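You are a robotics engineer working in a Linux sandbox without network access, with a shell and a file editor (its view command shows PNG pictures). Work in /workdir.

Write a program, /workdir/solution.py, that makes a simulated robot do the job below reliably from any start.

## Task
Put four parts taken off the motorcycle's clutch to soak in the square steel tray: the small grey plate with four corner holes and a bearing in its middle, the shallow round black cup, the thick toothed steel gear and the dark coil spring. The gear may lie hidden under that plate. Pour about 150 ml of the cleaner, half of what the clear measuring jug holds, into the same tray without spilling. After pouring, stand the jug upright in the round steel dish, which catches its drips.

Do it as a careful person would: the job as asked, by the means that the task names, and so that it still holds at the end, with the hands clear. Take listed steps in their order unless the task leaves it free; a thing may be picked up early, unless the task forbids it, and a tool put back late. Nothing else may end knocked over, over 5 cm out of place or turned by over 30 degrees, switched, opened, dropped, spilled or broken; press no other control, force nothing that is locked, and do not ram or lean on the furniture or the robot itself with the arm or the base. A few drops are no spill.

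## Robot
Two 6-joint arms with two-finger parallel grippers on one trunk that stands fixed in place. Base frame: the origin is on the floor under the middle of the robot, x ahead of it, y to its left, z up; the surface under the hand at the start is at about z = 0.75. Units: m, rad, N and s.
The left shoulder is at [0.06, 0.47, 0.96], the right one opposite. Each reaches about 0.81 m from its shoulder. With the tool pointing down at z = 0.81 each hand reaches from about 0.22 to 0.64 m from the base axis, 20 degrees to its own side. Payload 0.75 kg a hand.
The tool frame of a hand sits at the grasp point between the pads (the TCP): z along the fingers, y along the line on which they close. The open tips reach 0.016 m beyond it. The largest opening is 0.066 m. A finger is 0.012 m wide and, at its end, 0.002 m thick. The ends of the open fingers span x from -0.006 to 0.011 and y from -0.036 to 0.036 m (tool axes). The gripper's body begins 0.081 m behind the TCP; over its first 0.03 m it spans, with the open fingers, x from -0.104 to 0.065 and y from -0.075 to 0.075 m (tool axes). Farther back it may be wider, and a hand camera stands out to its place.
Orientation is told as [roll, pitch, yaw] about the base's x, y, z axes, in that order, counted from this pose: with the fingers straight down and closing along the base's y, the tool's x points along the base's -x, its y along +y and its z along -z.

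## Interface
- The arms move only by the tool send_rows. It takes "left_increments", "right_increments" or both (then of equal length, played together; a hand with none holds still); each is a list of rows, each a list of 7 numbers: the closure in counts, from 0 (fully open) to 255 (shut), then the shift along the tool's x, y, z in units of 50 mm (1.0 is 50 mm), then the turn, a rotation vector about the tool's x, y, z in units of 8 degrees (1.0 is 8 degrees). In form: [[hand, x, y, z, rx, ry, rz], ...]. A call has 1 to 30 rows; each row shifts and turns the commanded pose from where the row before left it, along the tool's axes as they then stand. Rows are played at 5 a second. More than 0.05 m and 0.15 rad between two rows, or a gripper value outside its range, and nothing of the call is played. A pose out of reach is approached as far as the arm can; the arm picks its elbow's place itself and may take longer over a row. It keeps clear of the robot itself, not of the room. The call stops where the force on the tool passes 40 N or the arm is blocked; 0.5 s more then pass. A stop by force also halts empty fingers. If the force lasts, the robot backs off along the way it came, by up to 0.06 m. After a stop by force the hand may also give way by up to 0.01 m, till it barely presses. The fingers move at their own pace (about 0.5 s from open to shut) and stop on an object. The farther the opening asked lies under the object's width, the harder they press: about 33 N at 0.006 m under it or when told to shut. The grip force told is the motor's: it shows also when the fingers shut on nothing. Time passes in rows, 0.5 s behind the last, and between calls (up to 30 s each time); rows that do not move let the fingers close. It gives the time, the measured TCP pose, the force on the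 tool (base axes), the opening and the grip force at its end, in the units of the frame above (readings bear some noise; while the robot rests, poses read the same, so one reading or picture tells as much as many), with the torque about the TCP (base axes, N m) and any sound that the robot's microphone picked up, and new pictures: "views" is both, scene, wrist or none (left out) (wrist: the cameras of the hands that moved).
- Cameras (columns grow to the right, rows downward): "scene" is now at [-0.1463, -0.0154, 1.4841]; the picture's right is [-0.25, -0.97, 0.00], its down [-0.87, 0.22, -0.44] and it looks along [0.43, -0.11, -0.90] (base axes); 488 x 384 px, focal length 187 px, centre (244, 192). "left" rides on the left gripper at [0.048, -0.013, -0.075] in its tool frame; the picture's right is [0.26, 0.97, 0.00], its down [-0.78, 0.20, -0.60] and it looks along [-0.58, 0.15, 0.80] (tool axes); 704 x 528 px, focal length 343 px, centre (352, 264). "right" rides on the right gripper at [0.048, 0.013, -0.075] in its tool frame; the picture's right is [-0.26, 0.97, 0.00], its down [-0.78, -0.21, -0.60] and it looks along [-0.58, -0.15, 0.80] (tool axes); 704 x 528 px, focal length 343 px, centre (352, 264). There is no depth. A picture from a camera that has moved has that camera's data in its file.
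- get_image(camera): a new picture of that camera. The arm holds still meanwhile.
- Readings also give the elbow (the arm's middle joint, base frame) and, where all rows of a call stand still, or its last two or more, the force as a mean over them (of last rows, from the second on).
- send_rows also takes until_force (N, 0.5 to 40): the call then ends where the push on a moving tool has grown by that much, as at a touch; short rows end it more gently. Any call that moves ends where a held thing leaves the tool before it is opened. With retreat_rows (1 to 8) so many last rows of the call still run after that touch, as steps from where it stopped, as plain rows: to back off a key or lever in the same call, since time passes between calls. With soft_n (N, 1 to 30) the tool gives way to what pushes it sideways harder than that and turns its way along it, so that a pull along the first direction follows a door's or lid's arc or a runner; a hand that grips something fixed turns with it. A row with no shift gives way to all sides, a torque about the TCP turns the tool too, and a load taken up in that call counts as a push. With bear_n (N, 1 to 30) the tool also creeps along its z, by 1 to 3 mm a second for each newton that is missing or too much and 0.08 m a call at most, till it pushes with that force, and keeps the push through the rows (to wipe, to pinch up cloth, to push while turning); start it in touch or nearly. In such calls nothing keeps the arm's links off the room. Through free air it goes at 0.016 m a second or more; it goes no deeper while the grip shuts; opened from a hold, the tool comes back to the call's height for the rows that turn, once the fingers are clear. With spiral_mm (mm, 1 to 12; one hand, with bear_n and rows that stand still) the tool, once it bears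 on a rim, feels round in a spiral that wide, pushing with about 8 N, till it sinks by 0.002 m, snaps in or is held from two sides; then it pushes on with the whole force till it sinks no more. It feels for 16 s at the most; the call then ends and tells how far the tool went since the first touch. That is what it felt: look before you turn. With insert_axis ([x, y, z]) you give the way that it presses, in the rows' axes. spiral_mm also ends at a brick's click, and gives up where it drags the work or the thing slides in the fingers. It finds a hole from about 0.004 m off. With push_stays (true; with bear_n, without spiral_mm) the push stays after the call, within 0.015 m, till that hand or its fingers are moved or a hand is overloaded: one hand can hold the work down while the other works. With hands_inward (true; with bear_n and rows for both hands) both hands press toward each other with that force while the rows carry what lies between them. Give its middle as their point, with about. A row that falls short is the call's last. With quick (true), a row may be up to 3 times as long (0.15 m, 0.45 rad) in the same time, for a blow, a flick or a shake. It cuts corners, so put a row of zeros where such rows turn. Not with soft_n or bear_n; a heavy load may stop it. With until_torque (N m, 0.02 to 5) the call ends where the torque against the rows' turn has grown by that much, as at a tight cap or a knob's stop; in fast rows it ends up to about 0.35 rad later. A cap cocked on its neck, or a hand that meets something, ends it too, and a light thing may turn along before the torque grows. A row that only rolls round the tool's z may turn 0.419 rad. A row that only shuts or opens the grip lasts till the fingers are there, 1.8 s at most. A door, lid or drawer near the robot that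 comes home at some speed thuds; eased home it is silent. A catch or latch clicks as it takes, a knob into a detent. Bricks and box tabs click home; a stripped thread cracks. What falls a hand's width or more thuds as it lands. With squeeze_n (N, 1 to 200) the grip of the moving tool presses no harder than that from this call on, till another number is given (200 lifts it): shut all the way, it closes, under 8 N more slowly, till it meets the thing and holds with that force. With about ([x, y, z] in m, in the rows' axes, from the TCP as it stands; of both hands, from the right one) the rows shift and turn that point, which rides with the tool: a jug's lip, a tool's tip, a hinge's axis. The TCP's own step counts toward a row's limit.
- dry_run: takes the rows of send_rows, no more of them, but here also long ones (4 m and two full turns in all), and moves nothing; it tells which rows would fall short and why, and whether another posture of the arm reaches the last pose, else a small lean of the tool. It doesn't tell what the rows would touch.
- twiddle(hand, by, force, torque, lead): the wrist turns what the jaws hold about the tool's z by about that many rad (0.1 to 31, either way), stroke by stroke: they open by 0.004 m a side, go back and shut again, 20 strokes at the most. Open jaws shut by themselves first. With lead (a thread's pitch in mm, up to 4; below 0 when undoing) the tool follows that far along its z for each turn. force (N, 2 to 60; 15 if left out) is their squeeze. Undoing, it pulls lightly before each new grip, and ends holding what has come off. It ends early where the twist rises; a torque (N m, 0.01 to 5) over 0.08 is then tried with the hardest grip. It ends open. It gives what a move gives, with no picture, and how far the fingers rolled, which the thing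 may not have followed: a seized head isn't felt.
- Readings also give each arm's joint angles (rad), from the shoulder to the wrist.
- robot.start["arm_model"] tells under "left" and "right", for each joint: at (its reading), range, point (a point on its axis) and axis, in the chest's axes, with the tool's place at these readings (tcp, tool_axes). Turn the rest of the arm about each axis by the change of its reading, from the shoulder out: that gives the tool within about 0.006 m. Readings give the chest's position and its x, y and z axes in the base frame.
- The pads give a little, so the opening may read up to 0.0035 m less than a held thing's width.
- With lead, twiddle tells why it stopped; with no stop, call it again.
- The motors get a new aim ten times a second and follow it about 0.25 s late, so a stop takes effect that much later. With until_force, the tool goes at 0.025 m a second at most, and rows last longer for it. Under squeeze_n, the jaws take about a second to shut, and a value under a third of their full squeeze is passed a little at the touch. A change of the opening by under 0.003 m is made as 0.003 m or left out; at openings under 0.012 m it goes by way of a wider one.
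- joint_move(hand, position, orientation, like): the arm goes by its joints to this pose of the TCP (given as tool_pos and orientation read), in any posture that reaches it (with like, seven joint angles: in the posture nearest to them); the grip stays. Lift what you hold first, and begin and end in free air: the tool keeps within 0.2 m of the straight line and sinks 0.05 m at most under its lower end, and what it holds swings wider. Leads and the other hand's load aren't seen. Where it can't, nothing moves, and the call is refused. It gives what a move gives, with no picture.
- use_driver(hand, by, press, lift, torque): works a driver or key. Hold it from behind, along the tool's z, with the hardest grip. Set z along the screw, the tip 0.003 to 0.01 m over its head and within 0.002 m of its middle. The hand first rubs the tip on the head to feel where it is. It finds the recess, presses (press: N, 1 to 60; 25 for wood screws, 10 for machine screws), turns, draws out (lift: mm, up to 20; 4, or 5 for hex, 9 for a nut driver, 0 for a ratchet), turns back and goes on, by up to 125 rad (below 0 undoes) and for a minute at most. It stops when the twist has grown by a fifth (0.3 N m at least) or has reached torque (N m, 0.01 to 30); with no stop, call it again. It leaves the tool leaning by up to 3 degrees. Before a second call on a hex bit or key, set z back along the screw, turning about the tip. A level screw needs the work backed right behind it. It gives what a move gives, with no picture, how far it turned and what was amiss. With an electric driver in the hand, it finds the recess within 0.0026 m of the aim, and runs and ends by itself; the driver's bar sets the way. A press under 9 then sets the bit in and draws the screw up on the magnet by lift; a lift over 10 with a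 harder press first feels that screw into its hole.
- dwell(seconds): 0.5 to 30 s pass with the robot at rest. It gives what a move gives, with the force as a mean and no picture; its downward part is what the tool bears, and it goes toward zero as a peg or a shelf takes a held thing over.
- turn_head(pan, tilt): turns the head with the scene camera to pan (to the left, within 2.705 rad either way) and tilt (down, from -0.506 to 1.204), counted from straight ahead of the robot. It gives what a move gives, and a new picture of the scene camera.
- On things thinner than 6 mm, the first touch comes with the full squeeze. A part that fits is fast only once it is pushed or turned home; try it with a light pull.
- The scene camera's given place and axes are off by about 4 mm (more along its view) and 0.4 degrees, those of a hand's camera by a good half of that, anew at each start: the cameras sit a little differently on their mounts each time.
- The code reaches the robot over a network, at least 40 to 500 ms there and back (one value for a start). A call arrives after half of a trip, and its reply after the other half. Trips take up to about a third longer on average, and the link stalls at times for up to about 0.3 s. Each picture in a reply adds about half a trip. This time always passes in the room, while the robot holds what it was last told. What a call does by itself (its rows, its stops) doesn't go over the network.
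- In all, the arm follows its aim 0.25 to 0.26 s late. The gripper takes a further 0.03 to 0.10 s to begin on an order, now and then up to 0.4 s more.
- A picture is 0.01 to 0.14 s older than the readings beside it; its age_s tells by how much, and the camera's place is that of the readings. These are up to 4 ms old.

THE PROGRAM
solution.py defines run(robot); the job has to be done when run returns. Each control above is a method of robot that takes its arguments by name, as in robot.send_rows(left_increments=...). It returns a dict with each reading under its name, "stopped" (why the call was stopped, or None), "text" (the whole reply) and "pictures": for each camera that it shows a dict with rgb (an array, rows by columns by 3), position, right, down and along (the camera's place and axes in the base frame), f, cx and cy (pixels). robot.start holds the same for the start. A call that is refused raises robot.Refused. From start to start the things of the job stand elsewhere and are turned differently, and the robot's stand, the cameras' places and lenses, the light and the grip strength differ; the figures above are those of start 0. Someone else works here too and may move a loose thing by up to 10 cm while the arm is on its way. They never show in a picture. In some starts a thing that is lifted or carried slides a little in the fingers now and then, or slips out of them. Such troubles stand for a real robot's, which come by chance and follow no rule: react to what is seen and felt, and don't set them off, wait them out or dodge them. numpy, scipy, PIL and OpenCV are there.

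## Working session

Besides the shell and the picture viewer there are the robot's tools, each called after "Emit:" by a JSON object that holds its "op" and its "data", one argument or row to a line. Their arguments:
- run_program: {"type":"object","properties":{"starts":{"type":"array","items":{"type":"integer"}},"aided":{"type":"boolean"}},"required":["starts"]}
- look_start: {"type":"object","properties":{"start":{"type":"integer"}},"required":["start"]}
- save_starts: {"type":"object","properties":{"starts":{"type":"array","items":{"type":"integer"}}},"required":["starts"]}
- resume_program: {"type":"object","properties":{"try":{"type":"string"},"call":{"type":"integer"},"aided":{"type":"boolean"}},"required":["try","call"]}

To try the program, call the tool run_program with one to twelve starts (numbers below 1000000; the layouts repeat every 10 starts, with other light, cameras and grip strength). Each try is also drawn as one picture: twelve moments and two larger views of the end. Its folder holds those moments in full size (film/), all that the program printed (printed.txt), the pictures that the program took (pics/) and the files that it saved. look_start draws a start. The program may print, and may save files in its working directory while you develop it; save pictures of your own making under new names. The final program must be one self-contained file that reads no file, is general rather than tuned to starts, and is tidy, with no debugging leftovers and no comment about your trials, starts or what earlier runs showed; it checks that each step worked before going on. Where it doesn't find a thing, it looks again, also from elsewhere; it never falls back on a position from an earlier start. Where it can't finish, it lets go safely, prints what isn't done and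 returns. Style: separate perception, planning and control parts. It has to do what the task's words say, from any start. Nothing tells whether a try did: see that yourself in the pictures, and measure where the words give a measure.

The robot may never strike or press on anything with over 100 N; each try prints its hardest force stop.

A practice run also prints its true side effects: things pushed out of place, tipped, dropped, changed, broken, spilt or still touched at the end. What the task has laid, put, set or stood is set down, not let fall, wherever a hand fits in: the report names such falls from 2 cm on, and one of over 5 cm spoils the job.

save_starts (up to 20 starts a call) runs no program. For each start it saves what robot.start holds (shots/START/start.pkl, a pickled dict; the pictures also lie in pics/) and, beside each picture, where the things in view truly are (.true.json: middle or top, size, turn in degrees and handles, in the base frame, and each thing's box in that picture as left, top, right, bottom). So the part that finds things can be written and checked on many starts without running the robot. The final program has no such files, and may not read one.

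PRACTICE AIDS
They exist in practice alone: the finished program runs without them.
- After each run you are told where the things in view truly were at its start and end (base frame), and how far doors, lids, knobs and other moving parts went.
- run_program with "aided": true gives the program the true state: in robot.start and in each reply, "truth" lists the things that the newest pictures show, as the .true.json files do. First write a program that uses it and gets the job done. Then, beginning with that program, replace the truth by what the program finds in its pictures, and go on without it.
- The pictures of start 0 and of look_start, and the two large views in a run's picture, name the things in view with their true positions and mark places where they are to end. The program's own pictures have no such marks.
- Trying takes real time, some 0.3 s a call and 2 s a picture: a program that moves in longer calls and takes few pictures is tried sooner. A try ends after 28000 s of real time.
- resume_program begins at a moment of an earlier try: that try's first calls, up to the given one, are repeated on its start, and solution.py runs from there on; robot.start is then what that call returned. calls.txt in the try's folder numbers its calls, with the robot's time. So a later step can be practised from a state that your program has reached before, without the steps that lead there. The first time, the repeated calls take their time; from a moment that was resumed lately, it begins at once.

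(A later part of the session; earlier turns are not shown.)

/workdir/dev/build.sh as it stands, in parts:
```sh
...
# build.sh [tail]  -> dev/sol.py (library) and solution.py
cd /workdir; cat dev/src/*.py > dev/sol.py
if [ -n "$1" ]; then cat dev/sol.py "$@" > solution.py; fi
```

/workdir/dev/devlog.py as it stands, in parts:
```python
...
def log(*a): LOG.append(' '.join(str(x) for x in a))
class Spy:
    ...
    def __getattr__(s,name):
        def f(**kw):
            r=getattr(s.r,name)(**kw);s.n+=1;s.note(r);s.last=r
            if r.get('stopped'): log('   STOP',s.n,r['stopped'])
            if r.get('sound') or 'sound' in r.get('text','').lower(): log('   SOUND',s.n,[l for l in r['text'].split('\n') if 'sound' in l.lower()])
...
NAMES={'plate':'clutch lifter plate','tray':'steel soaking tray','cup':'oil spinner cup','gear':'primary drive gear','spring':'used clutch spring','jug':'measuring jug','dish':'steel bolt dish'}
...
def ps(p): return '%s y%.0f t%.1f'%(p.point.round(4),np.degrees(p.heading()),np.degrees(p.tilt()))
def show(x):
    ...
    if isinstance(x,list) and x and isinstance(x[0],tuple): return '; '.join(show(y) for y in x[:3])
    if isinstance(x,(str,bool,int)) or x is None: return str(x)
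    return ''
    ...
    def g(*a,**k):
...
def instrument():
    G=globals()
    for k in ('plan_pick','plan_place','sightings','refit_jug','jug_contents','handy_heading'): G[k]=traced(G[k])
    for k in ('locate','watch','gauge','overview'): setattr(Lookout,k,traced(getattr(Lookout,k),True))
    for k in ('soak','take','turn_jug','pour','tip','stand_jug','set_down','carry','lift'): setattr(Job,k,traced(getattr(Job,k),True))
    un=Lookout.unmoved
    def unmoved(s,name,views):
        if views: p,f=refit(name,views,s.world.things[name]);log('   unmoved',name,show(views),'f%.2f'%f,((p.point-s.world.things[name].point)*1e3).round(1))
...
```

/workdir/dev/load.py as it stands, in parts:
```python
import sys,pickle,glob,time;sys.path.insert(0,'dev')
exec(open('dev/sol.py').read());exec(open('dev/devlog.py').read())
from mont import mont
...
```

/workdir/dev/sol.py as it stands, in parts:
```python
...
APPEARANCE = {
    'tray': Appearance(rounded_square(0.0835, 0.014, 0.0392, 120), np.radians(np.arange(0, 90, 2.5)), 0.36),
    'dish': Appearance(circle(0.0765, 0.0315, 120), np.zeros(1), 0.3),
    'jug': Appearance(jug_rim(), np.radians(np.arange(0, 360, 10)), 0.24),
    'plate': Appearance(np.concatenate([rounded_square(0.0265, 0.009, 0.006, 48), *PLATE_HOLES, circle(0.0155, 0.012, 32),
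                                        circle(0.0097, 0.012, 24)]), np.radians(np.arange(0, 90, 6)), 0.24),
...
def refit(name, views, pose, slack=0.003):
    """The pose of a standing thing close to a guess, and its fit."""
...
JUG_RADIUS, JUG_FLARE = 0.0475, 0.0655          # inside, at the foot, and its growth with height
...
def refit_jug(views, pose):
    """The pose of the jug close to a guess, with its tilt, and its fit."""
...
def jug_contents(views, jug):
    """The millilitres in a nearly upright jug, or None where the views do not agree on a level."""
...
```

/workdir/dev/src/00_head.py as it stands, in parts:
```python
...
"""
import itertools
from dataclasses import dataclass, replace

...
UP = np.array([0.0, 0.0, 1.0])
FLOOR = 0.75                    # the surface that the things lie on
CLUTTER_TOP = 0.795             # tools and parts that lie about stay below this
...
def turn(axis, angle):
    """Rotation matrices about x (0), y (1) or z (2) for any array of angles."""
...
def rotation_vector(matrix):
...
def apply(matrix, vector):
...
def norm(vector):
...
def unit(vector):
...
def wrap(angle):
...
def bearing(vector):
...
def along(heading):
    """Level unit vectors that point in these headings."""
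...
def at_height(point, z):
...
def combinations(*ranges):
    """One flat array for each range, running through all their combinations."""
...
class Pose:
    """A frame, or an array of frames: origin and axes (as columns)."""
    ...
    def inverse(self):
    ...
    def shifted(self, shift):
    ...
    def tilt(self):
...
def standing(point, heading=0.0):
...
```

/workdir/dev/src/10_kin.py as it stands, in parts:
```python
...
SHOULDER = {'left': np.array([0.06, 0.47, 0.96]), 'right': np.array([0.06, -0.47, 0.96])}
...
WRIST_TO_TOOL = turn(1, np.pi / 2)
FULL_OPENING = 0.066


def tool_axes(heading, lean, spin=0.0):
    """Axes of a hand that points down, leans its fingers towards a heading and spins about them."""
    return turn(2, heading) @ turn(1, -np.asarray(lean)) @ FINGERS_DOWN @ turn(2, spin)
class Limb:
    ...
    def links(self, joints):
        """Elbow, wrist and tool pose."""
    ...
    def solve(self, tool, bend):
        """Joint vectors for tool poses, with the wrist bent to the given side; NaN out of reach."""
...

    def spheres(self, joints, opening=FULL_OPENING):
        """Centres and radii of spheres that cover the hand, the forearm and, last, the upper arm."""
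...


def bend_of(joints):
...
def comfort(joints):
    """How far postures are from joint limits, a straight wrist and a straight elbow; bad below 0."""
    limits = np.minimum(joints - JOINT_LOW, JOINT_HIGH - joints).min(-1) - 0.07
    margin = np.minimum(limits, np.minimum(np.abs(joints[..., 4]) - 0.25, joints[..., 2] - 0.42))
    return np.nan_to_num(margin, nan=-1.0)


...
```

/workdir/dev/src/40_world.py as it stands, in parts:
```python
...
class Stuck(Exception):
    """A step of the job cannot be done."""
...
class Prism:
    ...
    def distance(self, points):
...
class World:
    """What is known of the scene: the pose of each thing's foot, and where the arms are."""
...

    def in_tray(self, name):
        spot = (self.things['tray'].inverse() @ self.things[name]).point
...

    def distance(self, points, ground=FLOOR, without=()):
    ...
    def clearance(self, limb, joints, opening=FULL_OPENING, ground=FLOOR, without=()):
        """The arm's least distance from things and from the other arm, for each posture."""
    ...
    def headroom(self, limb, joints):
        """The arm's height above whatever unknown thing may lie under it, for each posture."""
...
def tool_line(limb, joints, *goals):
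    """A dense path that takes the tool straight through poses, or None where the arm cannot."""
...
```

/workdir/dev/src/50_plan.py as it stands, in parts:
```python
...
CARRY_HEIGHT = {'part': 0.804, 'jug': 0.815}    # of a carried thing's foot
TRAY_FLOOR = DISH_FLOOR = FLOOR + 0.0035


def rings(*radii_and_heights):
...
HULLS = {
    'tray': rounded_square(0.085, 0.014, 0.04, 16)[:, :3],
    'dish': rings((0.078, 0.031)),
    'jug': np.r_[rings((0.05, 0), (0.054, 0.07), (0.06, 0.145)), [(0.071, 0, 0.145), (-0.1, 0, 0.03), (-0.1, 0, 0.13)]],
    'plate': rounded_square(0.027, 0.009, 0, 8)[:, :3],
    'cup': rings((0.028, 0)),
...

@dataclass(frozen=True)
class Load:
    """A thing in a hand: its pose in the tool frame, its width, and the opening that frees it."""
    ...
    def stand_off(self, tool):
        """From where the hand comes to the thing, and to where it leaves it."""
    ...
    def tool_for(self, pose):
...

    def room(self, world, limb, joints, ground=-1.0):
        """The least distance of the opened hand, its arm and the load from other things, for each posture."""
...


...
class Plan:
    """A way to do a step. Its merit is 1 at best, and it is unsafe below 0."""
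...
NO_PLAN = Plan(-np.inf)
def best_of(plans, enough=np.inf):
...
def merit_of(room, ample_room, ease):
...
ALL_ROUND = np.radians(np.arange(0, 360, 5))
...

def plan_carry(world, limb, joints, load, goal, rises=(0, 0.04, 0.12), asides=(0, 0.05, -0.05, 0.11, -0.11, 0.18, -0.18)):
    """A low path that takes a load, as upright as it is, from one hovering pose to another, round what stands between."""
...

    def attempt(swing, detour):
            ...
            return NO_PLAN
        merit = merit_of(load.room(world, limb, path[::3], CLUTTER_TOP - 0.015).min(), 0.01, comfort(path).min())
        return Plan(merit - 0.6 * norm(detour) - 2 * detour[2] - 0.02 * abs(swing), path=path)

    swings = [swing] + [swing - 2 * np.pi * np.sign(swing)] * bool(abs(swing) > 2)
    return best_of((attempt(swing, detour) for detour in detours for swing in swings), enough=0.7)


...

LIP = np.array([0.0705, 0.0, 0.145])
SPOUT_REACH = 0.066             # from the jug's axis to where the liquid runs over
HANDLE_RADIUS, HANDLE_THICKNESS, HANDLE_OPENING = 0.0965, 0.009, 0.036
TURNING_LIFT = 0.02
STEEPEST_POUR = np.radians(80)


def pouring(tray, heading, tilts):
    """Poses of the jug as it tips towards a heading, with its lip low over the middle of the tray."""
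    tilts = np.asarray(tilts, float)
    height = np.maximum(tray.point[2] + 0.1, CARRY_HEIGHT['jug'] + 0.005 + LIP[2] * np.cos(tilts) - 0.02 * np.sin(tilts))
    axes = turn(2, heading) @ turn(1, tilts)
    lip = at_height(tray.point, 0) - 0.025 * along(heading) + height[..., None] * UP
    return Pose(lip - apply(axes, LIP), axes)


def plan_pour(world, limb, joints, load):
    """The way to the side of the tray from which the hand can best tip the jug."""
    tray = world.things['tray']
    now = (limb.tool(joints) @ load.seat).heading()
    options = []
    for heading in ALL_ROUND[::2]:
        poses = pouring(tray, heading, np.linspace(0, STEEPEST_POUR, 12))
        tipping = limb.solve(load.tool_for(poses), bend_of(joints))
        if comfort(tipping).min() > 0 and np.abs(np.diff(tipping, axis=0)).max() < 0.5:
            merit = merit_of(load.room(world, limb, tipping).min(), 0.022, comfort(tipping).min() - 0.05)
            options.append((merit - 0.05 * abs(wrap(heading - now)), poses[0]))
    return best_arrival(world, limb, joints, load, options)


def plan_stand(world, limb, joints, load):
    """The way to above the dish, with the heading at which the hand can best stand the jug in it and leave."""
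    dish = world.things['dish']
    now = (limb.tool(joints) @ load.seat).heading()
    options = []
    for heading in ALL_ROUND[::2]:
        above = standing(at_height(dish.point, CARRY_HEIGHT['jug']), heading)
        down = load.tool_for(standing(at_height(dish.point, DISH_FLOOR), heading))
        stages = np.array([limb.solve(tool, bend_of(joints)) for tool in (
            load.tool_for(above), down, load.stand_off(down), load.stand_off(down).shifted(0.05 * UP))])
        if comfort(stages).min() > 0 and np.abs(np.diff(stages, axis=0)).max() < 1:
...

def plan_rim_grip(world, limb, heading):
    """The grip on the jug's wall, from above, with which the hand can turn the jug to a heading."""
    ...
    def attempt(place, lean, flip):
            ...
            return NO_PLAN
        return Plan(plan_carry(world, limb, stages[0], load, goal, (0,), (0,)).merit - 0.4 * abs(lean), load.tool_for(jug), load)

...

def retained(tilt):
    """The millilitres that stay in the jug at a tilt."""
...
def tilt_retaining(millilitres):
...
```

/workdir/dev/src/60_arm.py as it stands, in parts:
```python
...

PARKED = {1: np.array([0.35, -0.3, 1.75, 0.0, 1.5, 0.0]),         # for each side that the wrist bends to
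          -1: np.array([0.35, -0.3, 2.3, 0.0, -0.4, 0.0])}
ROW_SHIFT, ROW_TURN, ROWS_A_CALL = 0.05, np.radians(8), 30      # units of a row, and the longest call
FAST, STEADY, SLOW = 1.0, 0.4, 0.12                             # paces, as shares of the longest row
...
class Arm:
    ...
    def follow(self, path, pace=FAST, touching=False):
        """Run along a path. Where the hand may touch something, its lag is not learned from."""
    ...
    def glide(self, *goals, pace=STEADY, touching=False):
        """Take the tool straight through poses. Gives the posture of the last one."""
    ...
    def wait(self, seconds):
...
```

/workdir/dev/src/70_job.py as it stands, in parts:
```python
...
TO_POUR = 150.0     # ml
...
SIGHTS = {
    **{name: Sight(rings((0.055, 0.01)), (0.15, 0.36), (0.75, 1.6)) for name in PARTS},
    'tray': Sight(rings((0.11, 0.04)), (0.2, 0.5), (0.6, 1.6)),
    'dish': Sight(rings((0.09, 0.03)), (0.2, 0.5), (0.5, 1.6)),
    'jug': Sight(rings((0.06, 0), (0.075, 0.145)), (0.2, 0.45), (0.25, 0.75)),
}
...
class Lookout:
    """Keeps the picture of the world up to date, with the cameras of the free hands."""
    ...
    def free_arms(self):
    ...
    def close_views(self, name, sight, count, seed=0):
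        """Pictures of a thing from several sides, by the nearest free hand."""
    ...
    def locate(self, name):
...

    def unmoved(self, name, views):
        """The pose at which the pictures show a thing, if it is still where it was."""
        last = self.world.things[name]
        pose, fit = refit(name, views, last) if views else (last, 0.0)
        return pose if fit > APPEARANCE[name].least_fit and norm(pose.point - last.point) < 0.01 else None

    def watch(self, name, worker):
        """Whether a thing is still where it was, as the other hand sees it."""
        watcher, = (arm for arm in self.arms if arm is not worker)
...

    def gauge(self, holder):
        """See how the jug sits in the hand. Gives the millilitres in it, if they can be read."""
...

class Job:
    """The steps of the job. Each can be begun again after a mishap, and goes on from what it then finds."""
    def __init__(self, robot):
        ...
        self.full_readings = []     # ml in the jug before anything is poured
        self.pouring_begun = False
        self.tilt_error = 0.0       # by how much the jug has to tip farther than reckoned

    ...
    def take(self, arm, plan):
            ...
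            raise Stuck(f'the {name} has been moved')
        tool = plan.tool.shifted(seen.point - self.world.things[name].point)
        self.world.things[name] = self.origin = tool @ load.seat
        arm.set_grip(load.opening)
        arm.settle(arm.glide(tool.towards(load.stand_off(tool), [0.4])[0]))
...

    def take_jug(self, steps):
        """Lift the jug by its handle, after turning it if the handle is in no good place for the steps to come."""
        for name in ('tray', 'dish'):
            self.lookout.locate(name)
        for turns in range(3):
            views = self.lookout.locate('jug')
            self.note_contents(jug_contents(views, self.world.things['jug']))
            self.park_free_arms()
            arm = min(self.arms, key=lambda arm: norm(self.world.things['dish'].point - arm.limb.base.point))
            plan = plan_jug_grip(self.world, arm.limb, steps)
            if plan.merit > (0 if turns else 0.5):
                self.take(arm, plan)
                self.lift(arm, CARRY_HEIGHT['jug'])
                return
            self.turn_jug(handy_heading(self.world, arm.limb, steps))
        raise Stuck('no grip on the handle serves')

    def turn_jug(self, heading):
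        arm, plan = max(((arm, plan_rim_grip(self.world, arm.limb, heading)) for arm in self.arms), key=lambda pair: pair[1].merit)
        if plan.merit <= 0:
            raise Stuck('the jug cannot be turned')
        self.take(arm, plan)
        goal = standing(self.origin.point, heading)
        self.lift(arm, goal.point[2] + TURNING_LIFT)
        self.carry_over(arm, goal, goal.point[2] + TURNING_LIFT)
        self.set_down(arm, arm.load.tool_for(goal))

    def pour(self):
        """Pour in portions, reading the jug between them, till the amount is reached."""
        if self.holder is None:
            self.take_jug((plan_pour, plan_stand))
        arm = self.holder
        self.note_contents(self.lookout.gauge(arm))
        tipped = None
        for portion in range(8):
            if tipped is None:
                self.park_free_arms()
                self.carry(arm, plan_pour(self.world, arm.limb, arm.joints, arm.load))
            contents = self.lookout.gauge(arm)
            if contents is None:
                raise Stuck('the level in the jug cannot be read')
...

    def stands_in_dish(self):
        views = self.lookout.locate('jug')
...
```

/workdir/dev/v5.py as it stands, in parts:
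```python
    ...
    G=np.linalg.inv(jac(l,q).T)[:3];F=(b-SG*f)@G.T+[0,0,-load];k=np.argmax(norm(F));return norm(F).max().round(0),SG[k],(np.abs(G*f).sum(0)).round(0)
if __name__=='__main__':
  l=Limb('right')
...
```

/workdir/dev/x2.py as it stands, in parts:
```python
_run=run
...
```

```bash
cd /workdir && cp -r dev/src dev/src_bar && cat > dev/edit1.py <<'EOF'
import re
def sub(path,old,new,count=1):
    s=open(path).read();assert s.count(old)>=1,(path,old[:60]);open(path,'w').write(s.replace(old,new,count))
def between(path,start,end,new):
    s=open(path).read();i=s.index(start);j=s.index(end,i) if end else len(s);open(path,'w').write(s[:i]+new+s[j:])
if __name__=='__main__':
    H,K,W,P,A,J=['dev/src/'+f for f in ('00_head.py','10_kin.py','40_world.py','50_plan.py','60_arm.py','70_job.py')]
    sub(H,'import itertools\n','import copy\nimport itertools\n')
    sub(K,"FULL_OPENING = 0.066\n","""FULL_OPENING = 0.066
SHOULDER_STRENGTH = 1.22        # kg m that the shoulder lifts with some reserve
PARKED = {1: np.array([0.35, -0.3, 1.75, 0.0, 1.5, 0.0]),         # for each side that the wrist bends to
          -1: np.array([0.35, -0.3, 2.3, 0.0, -0.4, 0.0])}
""")
    between(A,"PARKED = {","ROW_SHIFT,","")
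    sub(K,"    def spheres(self, joints, opening",'''    def moment(self, joints, mass, centre):
        """The kg m on the shoulder, with a mass in the hand whose centre is given in the tool frame."""
        elbow, wrist, tool = self.links(joints)
        outward = unit((wrist - self.base.point) * [1, 1, 0])
        weights = ((0.79, (self.base.point + elbow) / 2), (0.74, (elbow + wrist) / 2),
                   (0.96, wrist + 0.09 * tool.axes[..., 2]), (mass, tool.point + apply(tool.axes, centre)))
        return sum(kilograms * ((place - self.base.point) * outward).sum(-1) for kilograms, place in weights)

    def spheres(self, joints, opening''')
    sub(W,"    def in_tray(self, name):",'''    def imagined(self, **things):
        """A copy in which some things stand elsewhere and both arms are parked."""
        other = copy.deepcopy(self)
        other.things.update(things)
        for limb in other.limbs.values():
            limb.posture = PARKED[1]
        return other

    def in_tray(self, name):''')
    sub(P,"TRAY_FLOOR = DISH_FLOOR = FLOOR + 0.0035\n","TRAY_FLOOR = DISH_FLOOR = FLOOR + 0.0035\nJUG_MASS = 0.43                                 # kg, filled\n")
    sub(P,"    def room(self, world, limb, joints, ground=-1.0):",'''    def ease(self, limb, joints):
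        """How far postures are from the limits of the arm's reach and strength; bad below 0."""
        moment = limb.moment(joints, JUG_MASS * (self.name == 'jug'), self.seat.carry(0.045 * UP[None])[0])
        return np.fmin(comfort(joints), SHOULDER_STRENGTH - moment)

    def room(self, world, limb, joints, ground=-1.0):''')
    sub(P,"@dataclass(frozen=True)\nclass Grip:",'''def trust_in(world, limb, postures):
    """A factor on a merit that falls from 1 as the arm dips to where unseen things may stand."""
    return 1 / (1 + 80 * max(0, -world.headroom(limb, postures).min()))


@dataclass(frozen=True)
class Grip:''')
    sub(P,"""        merit = merit_of(load.room(world, limb, path[::3], CLUTTER_TOP - 0.015).min(), 0.01, comfort(path).min())
        return Plan(merit - 0.6 * norm(detour) - 2 * detour[2] - 0.02 * abs(swing), path=path)
""","""        merit = merit_of(load.room(world, limb, path[::3], CLUTTER_TOP - 0.015).min(), 0.01, load.ease(limb, path).min())
        directness = 1 - 0.6 * norm(detour) - 2 * detour[2] - 0.02 * abs(swing)
        return Plan(merit * directness * trust_in(world, limb, path[::3]), path=path)
""")
    between(P,"LIP = np.array","def plan_rim_grip",'''LIP = np.array([0.0705, 0.0, 0.145])
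SPOUT_REACH = 0.066             # from the jug's axis to where the liquid runs over
HANDLE_TOP = np.array([-0.074, 0.0, 0.132])     # the middle of the handle's level upper arm
HANDLE_THICKNESS, HANDLE_OPENING = 0.008, 0.03
JUG_HEADINGS = ALL_ROUND[::2]
TURNING_LIFT = 0.02
STEEPEST_POUR = np.radians(80)


def tipped(upright, tilts):
    """Poses of the jug as it tips from an upright pose, with its lip sinking straight down."""
    tilts = np.asarray(tilts, float)
    height = np.maximum(FLOOR + 0.1, upright.point[2] + LIP[2] * np.cos(tilts) - 0.02 * np.sin(tilts))
    axes = upright.axes @ turn(1, tilts)
    return Pose(at_height(upright.carry(LIP[None])[0], 0) + height[..., None] * UP - apply(axes, LIP), axes)


def plan_pour(world, limb, joints, load):
    """The way to the side of the tray from which the hand can best tip the jug."""
    middle = at_height(world.things['tray'].point, CARRY_HEIGHT['jug'] + 0.005)
    outward = along(bearing(middle - limb.base.point))
    options = []
    for heading, nearer in itertools.product(JUG_HEADINGS, (0, 0.03)):
        upright = standing(middle - nearer * outward - (LIP[0] + 0.025) * along(heading), heading)
        tipping = limb.solve(load.tool_for(tipped(upright, np.linspace(0, STEEPEST_POUR, 12))), bend_of(joints))
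        ease = load.ease(limb, tipping).min()
        if ease > 0 and np.abs(tipping[:, 4]).min() > 0.4 and np.abs(np.diff(tipping, axis=0)).max() < 0.5:
            merit = merit_of(load.room(world, limb, tipping).min(), 0.022, ease)
            options.append((merit * trust_in(world, limb, tipping) * (1 - 5 * nearer), upright))
    return best_arrival(world, limb, joints, load, options)


def plan_set_jug(world, limb, joints, load, foot, worths=1.0):
    """The way to above a spot, with the heading at which the hand can best stand the jug there and leave."""
    options = []
    for heading, worth in np.broadcast(JUG_HEADINGS, worths):
        above, down = standing(at_height(foot, CARRY_HEIGHT['jug']), heading), load.tool_for(standing(foot, heading))
        stages = np.array([limb.solve(tool, bend_of(joints)) for tool in (
            load.tool_for(above), down, load.stand_off(down), load.stand_off(down).shifted(0.05 * UP))])
        ease = load.ease(limb, stages).min()
        if ease > 0 and np.abs(np.diff(stages, axis=0)).max() < 1:
            room = world.clearance(limb, stages, load.opening, CLUTTER_TOP - 0.015, ('jug',)).min()
            room = min(room, world.distance(standing(foot, heading).carry(HULLS['jug'][-2:]), -1.0, ('jug', 'dish')).min())
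            options.append((worth * merit_of(room, 0.015, ease) * trust_in(world, limb, stages) ** 0.3, above))
    return best_arrival(world, limb, joints, load, options)


def plan_stand(world, limb, joints, load):
    return plan_set_jug(world, limb, joints, load, at_height(world.things['dish'].point, DISH_FLOOR))


def best_arrival(world, limb, joints, load, options):
    """Of several goals, each with its merit, the best one that a load can be carried to."""
    now = (limb.tool(joints) @ load.seat).heading()
    options = [(merit * (1 - 0.05 * abs(wrap(goal.heading() - now))), goal) for merit, goal in options if merit > 0]
    best = NO_PLAN
    for merit, goal in sorted(options, key=lambda option: -option[0])[:12]:
        if merit > 1.1 * best.merit:
            carry = plan_carry(world, limb, joints, load, goal, enough=0.8 * merit)
            if carry.merit > 0:
                best = best_of([best, Plan(min(merit, 1.2 * carry.merit), load.tool_for(goal), load, carry.path)])
    return best


def plan_jug_grip(world, limb, steps, pitches=(0.13, 0.0, 0.26), bends=(1, -1), enough=0.6):
    """The grip that serves best for the given steps: from the side, with one finger hooked under the handle's upper arm."""
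    jug = world.things['jug']

    def hold(side, spin, pitch):
        axes = tool_axes(side * np.pi / 2, np.pi / 2 - pitch, side * spin * np.pi / 2)
        return Pose(HANDLE_TOP - 0.003 * axes[:, 0], axes)

    def attempt(pitch, bend, spin, side):
        tool = jug @ hold(side, spin, pitch)
        load = Load('jug', hold(side, spin, 0.0).inverse(), HANDLE_THICKNESS, HANDLE_OPENING, by_handle=True)
        before = load.stand_off(tool)
        start = limb.solve(before.shifted(0.04 * UP), bend)
        reach = tool_line(limb, start, before, tool) if comfort(start) > 0 else None
        lift = None if reach is None else tool_line(limb, reach[-1], tool.shifted((CARRY_HEIGHT['jug'] - jug.point[2]) * UP))
        if lift is None:
            return NO_PLAN
        room = world.clearance(limb, reach[::3], load.opening, CLUTTER_TOP - 0.015, ('jug',)).min()
        merit = merit_of(room, 0.015, load.ease(limb, np.r_[reach, lift]).min()) * trust_in(world, limb, reach[::3]) ** 0.3
        joints = lift[-1]
        for step in steps:
            plan = step(world, limb, joints, load) if merit > 0 else NO_PLAN
            if plan.merit <= 0:
                return NO_PLAN
            merit, joints = min(merit, plan.merit), plan.path[-1]
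        return Plan(merit * (1 - pitch ** 2 * 3 - 0.1 * (bend < 0) - 0.1 * (spin < 0)), tool, load, bend=bend)

    return best_of(itertools.starmap(attempt, itertools.product(pitches, bends, (1, -1), (1, -1))), enough)


def handle_merits(world, limb, foot, step):
    """For each heading of the jug at a spot: how well a hand could take it there, give or take a little, and do a step."""
    headings = JUG_HEADINGS[::2]
    merits = np.maximum(0, [plan_jug_grip(world.imagined(jug=standing(foot, heading)), limb, (step,), (0.13,), (1,), 0.3).merit
                            for heading in headings])
    return np.interp(JUG_HEADINGS, headings, merits * (1 + np.roll(merits, 1) + np.roll(merits, -1)) / 3, period=2 * np.pi)


''')
    sub(P,"def plan_carry(world, limb, joints, load, goal, rises=(0, 0.04, 0.12), asides=(0, 0.05, -0.05, 0.11, -0.11, 0.18, -0.18)):",
      "def plan_carry(world, limb, joints, load, goal, enough=0.7, rises=(0, 0.04, 0.12),\n               asides=(0, 0.05, -0.05, 0.11, -0.11, 0.18, -0.18)):")
    sub(P,"for swing in swings), enough=0.7)","for swing in swings), enough)")
    sub(P,"plan_carry(world, limb, stages[0], load, goal, (0,), (0,)).merit - 0.4 * abs(lean), load.tool_for(jug), load)","plan_carry(world, limb, stages[0], load, goal, rises=(0,), asides=(0,)).merit * (1 - 0.4 * abs(lean)),\n                    load.tool_for(jug), load)")
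EOF
python3 dev/edit1.py && dev/build.sh && cat > dev/w3.py <<'EOF'
exec(open('dev/load.py').read())
LAY=pickle.load(open('dev/layouts.pkl','rb'))
def world(i):
    W=World()
    for h in SHOULDER: W.limbs[h].posture=PARKED[1]
    W.things={k:Pose(*LAY[i][k]) for k in ('jug','tray','dish')};return W
def chain(W,l,plan,steps):
    q=l.solve(plan.tool.shifted(.065*UP),plan.bend);o=[]
    for s in steps:
        p=s(W,l,q,plan.load)
        if p.merit<=0: o.append('none');break
        q=p.path[-1];g=p.tool@p.load.seat
        m=l.moment(l.solve(p.load.tool_for(tipped(g,np.linspace(0,1.25,6))),plan.bend),.43,p.load.seat.carry(.045*UP[None])[0]).max() if s is plan_pour else 0
        o.append('%.2f y%.0f off%.0f M%.2f wrist%s'%(p.merit,np.degrees(g.heading()),1e3*norm((g.carry((LIP+[.025,0,0])[None])[0]-W.things['tray'].point)[:2]) if m else 0,m,l.links(q)[1].round(2)))
    return o
if __name__=='__main__':
  for i in map(int,sys.argv[1:]):
    W=world(i)
    for h,steps in (('right',(plan_pour,plan_stand)),('left',(plan_pour,plan_stand)),('left',(plan_pour,))):
        t=time.time();p=plan_jug_grip(W,W.limbs[h],steps);t=time.time()-t
        print(i,h,len(steps),'%.0fs'%t,show(p),*((p.bend,'jugx%.2f'%p.load.seat.point[0],chain(W,W.limbs[h],p,steps)) if p.merit>0 else ()))
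        if p.merit>.25: break
EOF
(timeout 280 python3 dev/w3.py 0 1 2 3 4 > out/w3a.txt 2>&1 &  timeout 280 python3 dev/w3.py 5 6 7 8 9 > out/w3b.txt 2>&1; wait); cat out/w3a.txt out/w3b.txt
```

```text
0 right 2 1s Plan(0.55 [ 0.389 -0.156  0.882] h-0 l1.44) 1 jugx-0.07 ['0.58 y120 off30 M1.10 wrist[ 0.24 -0.1   0.95]', '0.97 y90 off0 M0.00 wrist[ 0.36 -0.29  0.95]']
1 right 2 1s Plan(0.33 [ 0.389 -0.106  0.882] h0 l1.57) 1 jugx-0.07 ['0.33 y120 off30 M1.15 wrist[ 0.26 -0.08  0.95]', '0.98 y100 off0 M0.00 wrist[ 0.36 -0.3   0.95]']
2 right 2 0s Plan(-inf )
2 left 2 0s Plan(-inf )
2 left 1 0s Plan(-inf )
3 right 2 1s Plan(0.48 [ 0.389 -0.156  0.882] h-0 l1.44) 1 jugx-0.07 ['0.51 y120 off30 M1.12 wrist[ 0.24 -0.09  0.95]', '0.98 y100 off0 M0.00 wrist[ 0.36 -0.27  0.95]']
4 right 2 1s Plan(0.55 [ 0.339 -0.206  0.882] h0 l1.31) 1 jugx-0.07 ['1.00 y90 off0 M0.95 wrist[ 0.1  -0.11  0.95]', '1.00 y90 off0 M0.00 wrist[ 0.29 -0.29  0.95]']
5 right 2 0s Plan(-inf )
5 left 2 5s Plan(-inf )
5 left 1 2s Plan(0.77 [0.236 0.061 0.882] h-126 l1.44) -1 jugx-0.07 ['0.91 y70 off0 M0.72 wrist[0.08 0.16 0.95]']
6 right 2 1s Plan(0.24 [ 0.389 -0.156  0.882] h0 l1.57) 1 jugx-0.07 ['0.24 y120 off30 M1.17 wrist[ 0.23 -0.06  0.95]', '0.93 y60 off0 M0.00 wrist[ 0.32 -0.26  0.95]']
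6 left 2 0s Plan(-inf )
6 left 1 0s Plan(-inf )
7 right 2 0s Plan(0.83 [ 0.389 -0.156  0.882] h-0 l1.44) 1 jugx-0.07 ['0.88 y110 off0 M1.07 wrist[ 0.25 -0.12  0.95]', '0.96 y60 off0 M0.00 wrist[ 0.36 -0.27  0.95]']
8 right 2 2s Plan(0.55 [ 0.339 -0.156  0.882] h0 l1.31) 1 jugx-0.07 ['0.98 y110 off0 M1.03 wrist[ 0.19 -0.11  0.95]', '0.99 y100 off0 M0.00 wrist[ 0.34 -0.28  0.95]']
9 right 2 1s Plan(0.27 [ 0.339 -0.156  0.882] h0 l1.31) 1 jugx-0.07 ['0.34 y130 off30 M1.15 wrist[ 0.23 -0.07  0.95]', '0.92 y90 off0 M0.00 wrist[ 0.32 -0.31  0.95]']
```

```bash
cd /workdir && cat > dev/edit2.py <<'EOF'
from edit1 import sub,between
H,K,W,P,A,J=['dev/src/'+f for f in ('00_head.py','10_kin.py','40_world.py','50_plan.py','60_arm.py','70_job.py')]
sub(P,"TURNING_LIFT = 0.02\n","TURNING_LIFT = 0.003            # just enough to take the jug's weight off the floor\n")
between(J,"    def unmoved(self, name, views):","    def watch(",'''    def unmoved(self, name, views):
        """The pose at which the pictures show a thing, if it is still where it was. The tray and the dish may be half hidden."""
        last = self.world.things[name]
        pose, fit = refit(name, views, last) if views else (last, 0.0)
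        least = APPEARANCE[name].least_fit * (0.75 if name in ('tray', 'dish') else 1)
        return pose if fit > least and norm(pose.point - last.point) < 0.01 else None

''')
between(J,"    def gauge(self, holder):","class Job:",'''    def gauge(self, holder, seed=0):
        """See how the jug sits in the hand. Gives the millilitres in it, if they can be read."""
        for more in range(3):
            views = self.close_views('jug', SIGHTS['jug'], 3, 3 * seed + more)
            pose, fit = refit_jug(views, self.world.things['jug']) if views else (None, 0.0)
            if fit > (0.26, 0.22, 0.16)[more]:
                holder.load = replace(holder.load, seat=holder.tool.inverse() @ pose)
                self.world.things['jug'] = pose
                return jug_contents(views, pose) if pose.tilt() < 0.2 else None
        raise Stuck('the jug is not to be seen in the hand')

    def measure(self, holder):
        """The millilitres in the held jug, read from new sides till two readings agree."""
        readings = []
        for seed in range(5):
            readings += filter(None, [self.gauge(holder, seed)])
            pairs = [pair for pair in itertools.combinations(readings, 2) if np.ptp(pair) < 7]
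            if pairs:
                return np.mean(pairs)
        if not readings:
            raise Stuck('the level in the jug cannot be read')
        return np.median(readings)


''')
sub(J,"""        self.pouring_begun = False
        self.tilt_error = 0.0 ""","""        self.pouring_seat = None    # how the jug sits in the hand while it pours
        self.tilt_error = 0.0 """)
sub(J,"""        tool = plan.tool.shifted(seen.point - self.world.things[name].point)
        self.world.things[name] = self.origin = tool @ load.seat
""","""        shift = seen.point - self.world.things[name].point
        tool = plan.tool.shifted(shift)
        self.world.things[name] = self.origin = self.world.things[name].shifted(shift)
""")
between(J,"    def take_jug(self, steps):","    def stands_in_dish(self):",'''    def take_jug(self, steps):
        """Lift the jug by its handle, after turning it if the handle is in no good place for the steps to come."""
        for name in ('tray', 'dish'):
            self.lookout.locate(name)
        for _ in range(3):
            views = self.lookout.locate('jug')
            self.note_full(jug_contents(views, self.world.things['jug']))
            self.park_free_arms()
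            arm, plan = self.choose_jug_grip(steps)
            if plan.merit > 0.1:
                self.take(arm, plan)
                self.lift(arm, CARRY_HEIGHT['jug'])
                self.note_full(self.lookout.gauge(arm))
                return
            self.turn_jug(steps[0])
        raise Stuck('no grip on the handle serves')

    def choose_jug_grip(self, steps):
        """The hand for the jug, and its plan: one that can do all the steps, or else the first of them."""
        for count in range(len(steps), 0, -1):
            arm, plan = self.best_hand(lambda limb: plan_jug_grip(self.world, limb, steps[:count]))
            if plan.merit > 0.1:
                break
        return arm, plan

    def best_hand(self, planner):
        return max(((arm, planner(arm.limb)) for arm in self.arms), key=lambda pair: pair[1].merit)

    def turn_jug(self, step):
        """Turn the jug by its rim, where it stands, till a hand can take its handle for a step."""
        jug = self.world.things['jug']
        merits = np.max([handle_merits(self.world, arm.limb, jug.point, step) for arm in self.arms], 0)
        merits *= 1 - 0.15 * np.abs(wrap(JUG_HEADINGS - jug.heading()))
        for best in np.argsort(-merits)[:min(6, np.count_nonzero(merits))]:
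            arm, plan = self.best_hand(lambda limb: plan_rim_grip(self.world, limb, JUG_HEADINGS[best]))
            if plan.merit > 0:
                self.take(arm, plan)
                arm.follow(plan_rim_turn(self.world, arm.limb, arm.joints, arm.load, JUG_HEADINGS[best]).path, 2 * SLOW, touching=True)
                arm.glide(arm.load.tool_for(standing(jug.point, JUG_HEADINGS[best])), pace=SLOW, touching=True)
                return self.let_go(arm, arm.load)
        raise Stuck('the jug cannot be turned')

    def hand_over(self, arm, step):
        """Stand the jug where it was taken from, turned so that the other hand can take it for a step."""
        other, = self.lookout.free_arms()
        worths = 0.02 + handle_merits(self.world, other.limb, self.origin.point, step)
        self.carry(arm, plan_set_jug(self.world, arm.limb, arm.joints, arm.load, self.origin.point, worths))
        self.lookout.gauge(arm)
        self.lower_jug(arm, self.origin.point)

    def bring_jug(self, place, steps):
        """Carry the jug to the tray or the dish for the first of some steps. Gives the pose that it is to hover at."""
        for _ in range(4):
            if self.holder is None:
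                self.take_jug(steps)
            arm = self.holder
            self.park_free_arms()
            plan = steps[0](self.world, arm.limb, arm.joints, arm.load)
            if plan.merit <= 0:
                self.hand_over(arm, steps[0])
                continue
            self.carry(arm, plan)
            if self.lookout.watch(place, arm):
                return plan.tool @ plan.load.seat
            arm.follow(plan.path[::-1], STEADY)
            self.lookout.locate(place)
            self.lookout.gauge(arm)
        raise Stuck(f'the jug cannot be brought to the {place}')

    def pour(self):
        """Pour in portions, reading the jug between them, till the amount is reached."""
        upright = self.bring_jug('tray', (plan_pour, plan_stand))
        arm, reached = self.holder, None
        for _ in range(8):
            contents = self.lookout.measure(arm)
            self.note_full(contents)
            missing = TO_POUR - (np.median(self.full_readings) - contents)
            if missing < 8:
                return
            if reached is not None:
                self.tilt_error = np.clip(reached - tilt_retaining(contents), -0.1, self.tilt_error + 0.15)
            portion = missing - 40 if missing > 80 else missing - 2
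            reached = self.pour_portion(arm, upright, tilt_retaining(contents) - 0.14, tilt_retaining(contents - portion) + self.tilt_error)
        raise Stuck('the amount was not reached')

    def note_full(self, contents):
        if contents is not None and self.pouring_seat is None:
            self.full_readings.append(contents)

    def pour_portion(self, arm, upright, dry_tilt, tilt):
        """Tip the jug to just short of flowing, check it and the tray, tip on slowly and right it. Gives the tilt reached."""
        self.park_free_arms()
        try:
            self.tip(arm, upright, dry_tilt, STEADY)
            self.lookout.gauge(arm)
            if not self.lookout.watch('tray', arm):
                raise Stuck('the tray has been moved')
            if self.pouring_seat is None or slid(self.pouring_seat, arm.load.seat):
                self.pouring_seat = arm.load.seat
            arm.load = replace(arm.load, seat=self.pouring_seat)
            self.tip(arm, upright, min(tilt, STEEPEST_POUR), SLOW)
            arm.wait(5)
            return self.world.things['jug'].tilt()
        finally:
            if arm.load:
                self.park_free_arms()
                self.tip(arm, upright, 0.0, STEADY)

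    def tip(self, arm, upright, tilt, pace):
        poses = tipped(upright, np.linspace((arm.tool @ arm.load.seat).tilt(), tilt, 8))
        arm.glide(*(arm.load.tool_for(poses[i]) for i in range(1, 8)), pace=pace)

    def lower_jug(self, arm, foot):
        """Stand the hovering jug on a spot."""
        self.park_free_arms()
        heading = self.world.things['jug'].heading()
        arm.glide(arm.load.tool_for(standing(at_height(foot, CARRY_HEIGHT['jug'] - 0.01), heading)))
        self.set_down(arm, arm.load.tool_for(standing(foot - 0.002 * UP, heading)))

    def stand_jug(self):
        if self.holder is None and self.stands_in_dish():
            return
        self.bring_jug('dish', (plan_stand,))
        self.lookout.gauge(self.holder)
        self.lower_jug(self.holder, at_height(self.world.things['dish'].point, DISH_FLOOR))
        if not self.stands_in_dish():
            raise Stuck('the jug does not stand in the dish')

''')
between(P,"def plan_rim_grip","def retained",'''def plan_rim_turn(world, limb, joints, load, heading):
    goal = standing(world.things['jug'].point + TURNING_LIFT * UP, heading)
    return plan_carry(world, limb, joints, load, goal, rises=(0,), asides=(0,))


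def plan_rim_grip(world, limb, heading):
    """The grip on the jug's wall, from above, with which the hand can turn the jug to a heading."""
    jug = world.things['jug']

    def attempt(lean, flip, place):
        wall = Pose(np.array([0.0567, 0, 0.131]), turn(1, JUG_FLARE) @ tool_axes(np.pi / 2, lean, flip))
        load = Load('jug', (standing(np.zeros(3), place) @ wall).inverse(), 0.002, 0.032)
        ends = [load.tool_for(pose) for pose in (jug, standing(jug.point, heading))]
        stages = np.array([limb.solve(tool, 1) for tool in ends + [load.stand_off(tool) for tool in ends]])
        if comfort(stages).min() < 0.05:
            return NO_PLAN
        return Plan(plan_rim_turn(world, limb, stages[0], load, heading).merit * (1 - 0.4 * abs(lean)), ends[0], load)

    places = np.radians([90, -90, 120, -120, 60, -60, 145, -145])
    return best_of(itertools.starmap(attempt, itertools.product((0, 0.3, -0.3), (0, np.pi), places)), enough=0.9)


def slid(seat, now):
    """Whether a load sits otherwise in the hand, by more than the cameras' error."""
    change = seat.inverse() @ now
    return norm(rotation_vector(change.axes)[:2]) > 0.04 or norm(change.carry(LIP[None])[0] - LIP) > 0.012


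''')
EOF
cd dev && python3 -c "import os;os.chdir('/workdir');import sys;sys.path.insert(0,'dev');exec(open('dev/edit2.py').read())"; cd /workdir; dev/build.sh; cat > dev/w4.py <<'EOF'
exec(open('dev/w3.py').read().split("if __name__")[0])
for i in map(int,sys.argv[1:]):
    W=world(i);jug=W.things['jug'];L,R=W.limbs['left'],W.limbs['right'];t=time.time()
    ms=[handle_merits(W,l,jug.point,plan_pour) for l in (L,R)];print(i,'pour L',ms[0][::2].round(2),'R',ms[1][::2].round(2),'%.0fs'%(time.time()-t))
    m=np.max(ms,0)*(1-.15*np.abs(wrap(JUG_HEADINGS-jug.heading())));h=JUG_HEADINGS[np.argmax(m)];t=time.time()
    print(' turn to',np.degrees(h).round(),[show(plan_rim_grip(W,l,h)) for l in (L,R)],'%.0fs'%(time.time()-t))
    if i!=5: W.things['jug']=standing(jug.point,h)
    p=plan_jug_grip(W,L,(plan_pour,));print(' grip',show(p),p.bend,chain(W,L,p,(plan_pour,)))
    q=plan_pour(W,L,L.solve(p.tool.shifted(.065*UP),p.bend),p.load).path[-1];L.posture=q;t=time.time()
    w=handle_merits(W,R,jug.point,plan_stand);print(' stand R',w[::2].round(2),'%.0fs'%(time.time()-t));t=time.time()
    s=plan_set_jug(W,L,q,p.load,jug.point,.02+w);print(' set',show(s),ps(s.tool@s.load.seat) if s.load else '','%.0fs'%(time.time()-t))
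    L.posture=PARKED[1];W.things['jug']=standing(jug.point,(s.tool@s.load.seat).heading());p=plan_jug_grip(W,R,(plan_stand,));print(' regrip',show(p),p.bend,chain(W,R,p,(plan_stand,)))
EOF
(timeout 280 python3 dev/w4.py 2 6 > out/w3a.txt 2>&1 &  timeout 280 python3 dev/w4.py 5 > out/w3b.txt 2>&1; wait); cat out/w3a.txt out/w3b.txt
```

```text
2 pour L [0.   0.   0.   0.   0.   0.   0.   0.04 0.41 0.78 0.72 0.3  0.   0.   0.   0.   0.   0.  ] R [0. 0. 0. 0. 0. 0. 0. 0. 0. 0. 0. 0. 0. 0. 0. 0. 0. 0.] 9s
 turn to 180.0 ['Plan(0.76 [ 0.237 -0.018  0.881] h-19 l0.07)', 'Plan(0.96 [ 0.345 -0.055  0.881] h161 l0.07)'] 0s
 grip Plan(0.92 [ 0.362 -0.036  0.882] h-90 l1.44) 1 ['0.97 y150 off0 M1.03 wrist[0.56 0.34 0.95]']
 stand R [0.25 0.34 0.33 0.24 0.   0.   0.   0.   0.18 0.22 0.22 0.15 0.   0.   0.   0.   0.   0.  ] 7s
 set Plan(0.24 [ 0.362 -0.036  0.947] h-90 l1.57) [ 0.291  -0.0362  0.815 ] y180 t0.0 0s
 regrip Plan(0.79 [ 0.362 -0.036  0.882] h90 l1.44) -1 ['0.93 y100 off0 M0.00 wrist[ 0.33 -0.33  0.95]']
6 pour L [0.   0.   0.13 0.   0.   0.   0.   0.   0.   0.   0.12 0.   0.36 0.37 0.13 0.   0.   0.  ] R [0.   0.   0.09 0.11 0.11 0.11 0.1  0.   0.   0.   0.   0.   0.   0.   0.   0.   0.   0.  ] 13s
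 turn to 240.0 ['Plan(-inf )', 'Plan(0.84 [ 0.332 -0.084  0.881] h-0 l0.07)'] 0s
 grip Plan(0.69 [ 0.425 -0.023  0.882] h-30 l1.44) 1 ['0.96 y-70 off0 M0.48 wrist[0.08 0.3  0.95]']
 stand R [0.32 0.31 0.38 0.76 0.89 0.86 0.63 0.14 0.09 0.09 0.07 0.   0.   0.51 0.86 0.79 0.47 0.34] 13s
 set Plan(0.23 [ 0.389 -0.014  0.947] h-0 l1.57) [ 0.389  -0.0845  0.815 ] y-90 t0.0 0s
 regrip Plan(0.95 [ 0.389 -0.014  0.882] h-0 l1.44) 1 ['1.00 y-90 off0 M0.00 wrist[ 0.32 -0.23  0.95]']
5 pour L [0.   0.   0.   0.   0.   0.   0.   0.37 0.78 0.88 0.6  0.04 0.   0.   0.   0.   0.   0.  ] R [0. 0. 0. 0. 0. 0. 0. 0. 0. 0. 0. 0. 0. 0. 0. 0. 0. 0.] 7s
 turn to 180.0 ['Plan(0.95 [ 0.242 -0.004  0.881] h24 l0.07)', 'Plan(0.44 [ 0.288 -0.038  0.881] h162 l0.31)'] 0s
 grip Plan(0.77 [0.236 0.061 0.882] h-126 l1.44) -1 ['0.91 y70 off0 M0.72 wrist[0.08 0.16 0.95]']
 stand R [0.24 0.32 0.31 0.23 0.   0.   0.   0.23 0.24 0.23 0.18 0.06 0.   0.   0.   0.   0.   0.  ] 13s
 set Plan(0.17 [0.223 0.019 0.947] h-90 l1.57) [0.2935 0.0189 0.815 ] y0 t0.0 0s
 regrip Plan(0.63 [0.223 0.019 0.882] h90 l1.57) -1 ['0.95 y-60 off0 M0.00 wrist[ 0.28 -0.3   0.95]']
```

```bash
cd /workdir && cat > dev/edit3.py <<'EOF'
import sys;sys.path.insert(0,'dev')
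from edit1 import sub,between
H,K,W,P,A,J=['dev/src/'+f for f in ('00_head.py','10_kin.py','40_world.py','50_plan.py','60_arm.py','70_job.py')]
sub(K,'''a straight wrist and a straight elbow; bad below 0."""''','''a straight wrist, and a straight or folded elbow; bad below 0."""''')
sub(K,"np.minimum(np.abs(joints[..., 4]) - 0.25, joints[..., 2] - 0.42))","np.minimum(np.abs(joints[..., 4]) - 0.25, 1.14 - np.abs(joints[..., 2] - 1.56)))")
sub(P,"pitches=(0.13, 0.0, 0.26), bends=(1, -1), enough=0.6):","pitches=(0.13, 0.0, 0.26), enough=0.6):")
sub(P,"itertools.product(pitches, bends, (1, -1), (1, -1))), enough)","itertools.product(pitches, (1, -1), (1, -1), (1, -1))), enough)")
sub(P,"limb, (step,), (0.13,), (1,), 0.3).merit","limb, (step,), (0.13,), 0.5).merit")
sub('dev/devlog.py',"'jug_contents','handy_heading')","'jug_contents','plan_set_jug_','plan_rim_grip','slid')")
sub('dev/devlog.py',"'plan_set_jug_',","")
sub('dev/devlog.py',"('locate','watch','gauge','overview')","('locate','watch','gauge','measure','overview')")
sub('dev/devlog.py',"'turn_jug','pour','tip',","'turn_jug','hand_over','bring_jug','pour','pour_portion',")
sub('dev/devlog.py',"    if isinstance(x,(str,bool,int))","    if isinstance(x,np.bool_): return str(x)\n    if isinstance(x,(str,bool,int))")
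sub('dev/devlog.py',"    un=Lookout.unmoved\n","""    rj=G['refit_jug']
    def refit_jug(v,p):
        r=rj(v,p);t=SPY[0].truth.get(NAMES['jug'],{});log('      true tilt',t.get('tilt'),t.get('centre'),'model',ps(p));return r
    G['refit_jug']=refit_jug
    un=Lookout.unmoved
""")
sub('dev/devlog.py',"            if r.get('stopped'):","            for j in JOB:\n                for a in j.arms:\n                    if a.load and r.get(a.side+'_grasp_force',99)<15: log('   WEAK',s.n,a.load.name,r[a.side+'_grasp_force'],r[a.side+'_width'])\n            if r.get('stopped'):")
EOF
python3 dev/edit3.py && dev/build.sh dev/devlog.py dev/x2.py && (timeout 280 python3 dev/w4.py 2 6 > out/w3a.txt 2>&1 &  timeout 280 python3 dev/w4.py 5 > out/w3b.txt 2>&1; wait); cat out/w3a.txt out/w3b.txt | grep -v "pour L"
```

```text
 turn to 180.0 ['Plan(0.76 [ 0.237 -0.018  0.881] h-19 l0.07)', 'Plan(0.96 [ 0.345 -0.055  0.881] h161 l0.07)'] 0s
 grip Plan(0.92 [ 0.362 -0.036  0.882] h-90 l1.44) 1 ['0.97 y150 off0 M1.03 wrist[0.56 0.34 0.95]']
 stand R [0.25 0.39 0.52 0.29 0.   0.   0.   0.49 0.7  0.68 0.63 0.39 0.   0.   0.   0.   0.   0.  ] 13s
 set Plan(0.68 [ 0.362 -0.036  0.947] h-90 l1.57) [ 0.291  -0.0362  0.815 ] y180 t0.0 0s
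 regrip Plan(0.79 [ 0.362 -0.036  0.882] h90 l1.44) -1 ['0.93 y100 off0 M0.00 wrist[ 0.33 -0.33  0.95]']
 turn to 0.0 ['Plan(-inf )', 'Plan(0.97 [ 0.422 -0.131  0.881] h125 l0.07)'] 0s
 grip Plan(0.62 [ 0.318 -0.084  0.882] h-90 l1.44) -1 ['0.94 y70 off0 M0.79 wrist[0.08 0.12 0.95]']
 stand R [0.68 0.58 0.43 0.76 0.89 0.86 0.81 0.7  0.66 0.62 0.4  0.   0.   0.51 0.86 0.79 0.53 0.64] 19s
 set Plan(0.44 [ 0.318 -0.084  0.947] h-90 l1.57) [ 0.389  -0.0845  0.815 ] y0 t0.0 0s
 regrip Plan(0.79 [ 0.318 -0.084  0.882] h90 l1.44) -1 ['0.93 y-80 off0 M0.00 wrist[ 0.31 -0.26  0.95]']
 turn to 340.0 ['Plan(0.99 [0.327 0.065 0.881] h-126 l0.07)', 'Plan(0.99 [ 0.26  -0.027  0.881] h54 l0.07)'] 0s
 grip Plan(0.76 [0.236 0.061 0.882] h-126 l1.44) -1 ['0.90 y80 off0 M0.78 wrist[0.1  0.12 0.95]']
 stand R [0.35 0.62 0.55 0.22 0.   0.   0.   0.48 0.68 0.64 0.45 0.12 0.   0.   0.   0.   0.   0.  ] 30s
 set Plan(0.24 [0.223 0.019 0.947] h-90 l1.57) [0.2935 0.0189 0.815 ] y0 t0.0 0s
 regrip Plan(0.63 [0.223 0.019 0.882] h90 l1.57) -1 ['0.94 y-70 off0 M0.00 wrist[ 0.27 -0.26  0.95]']
```

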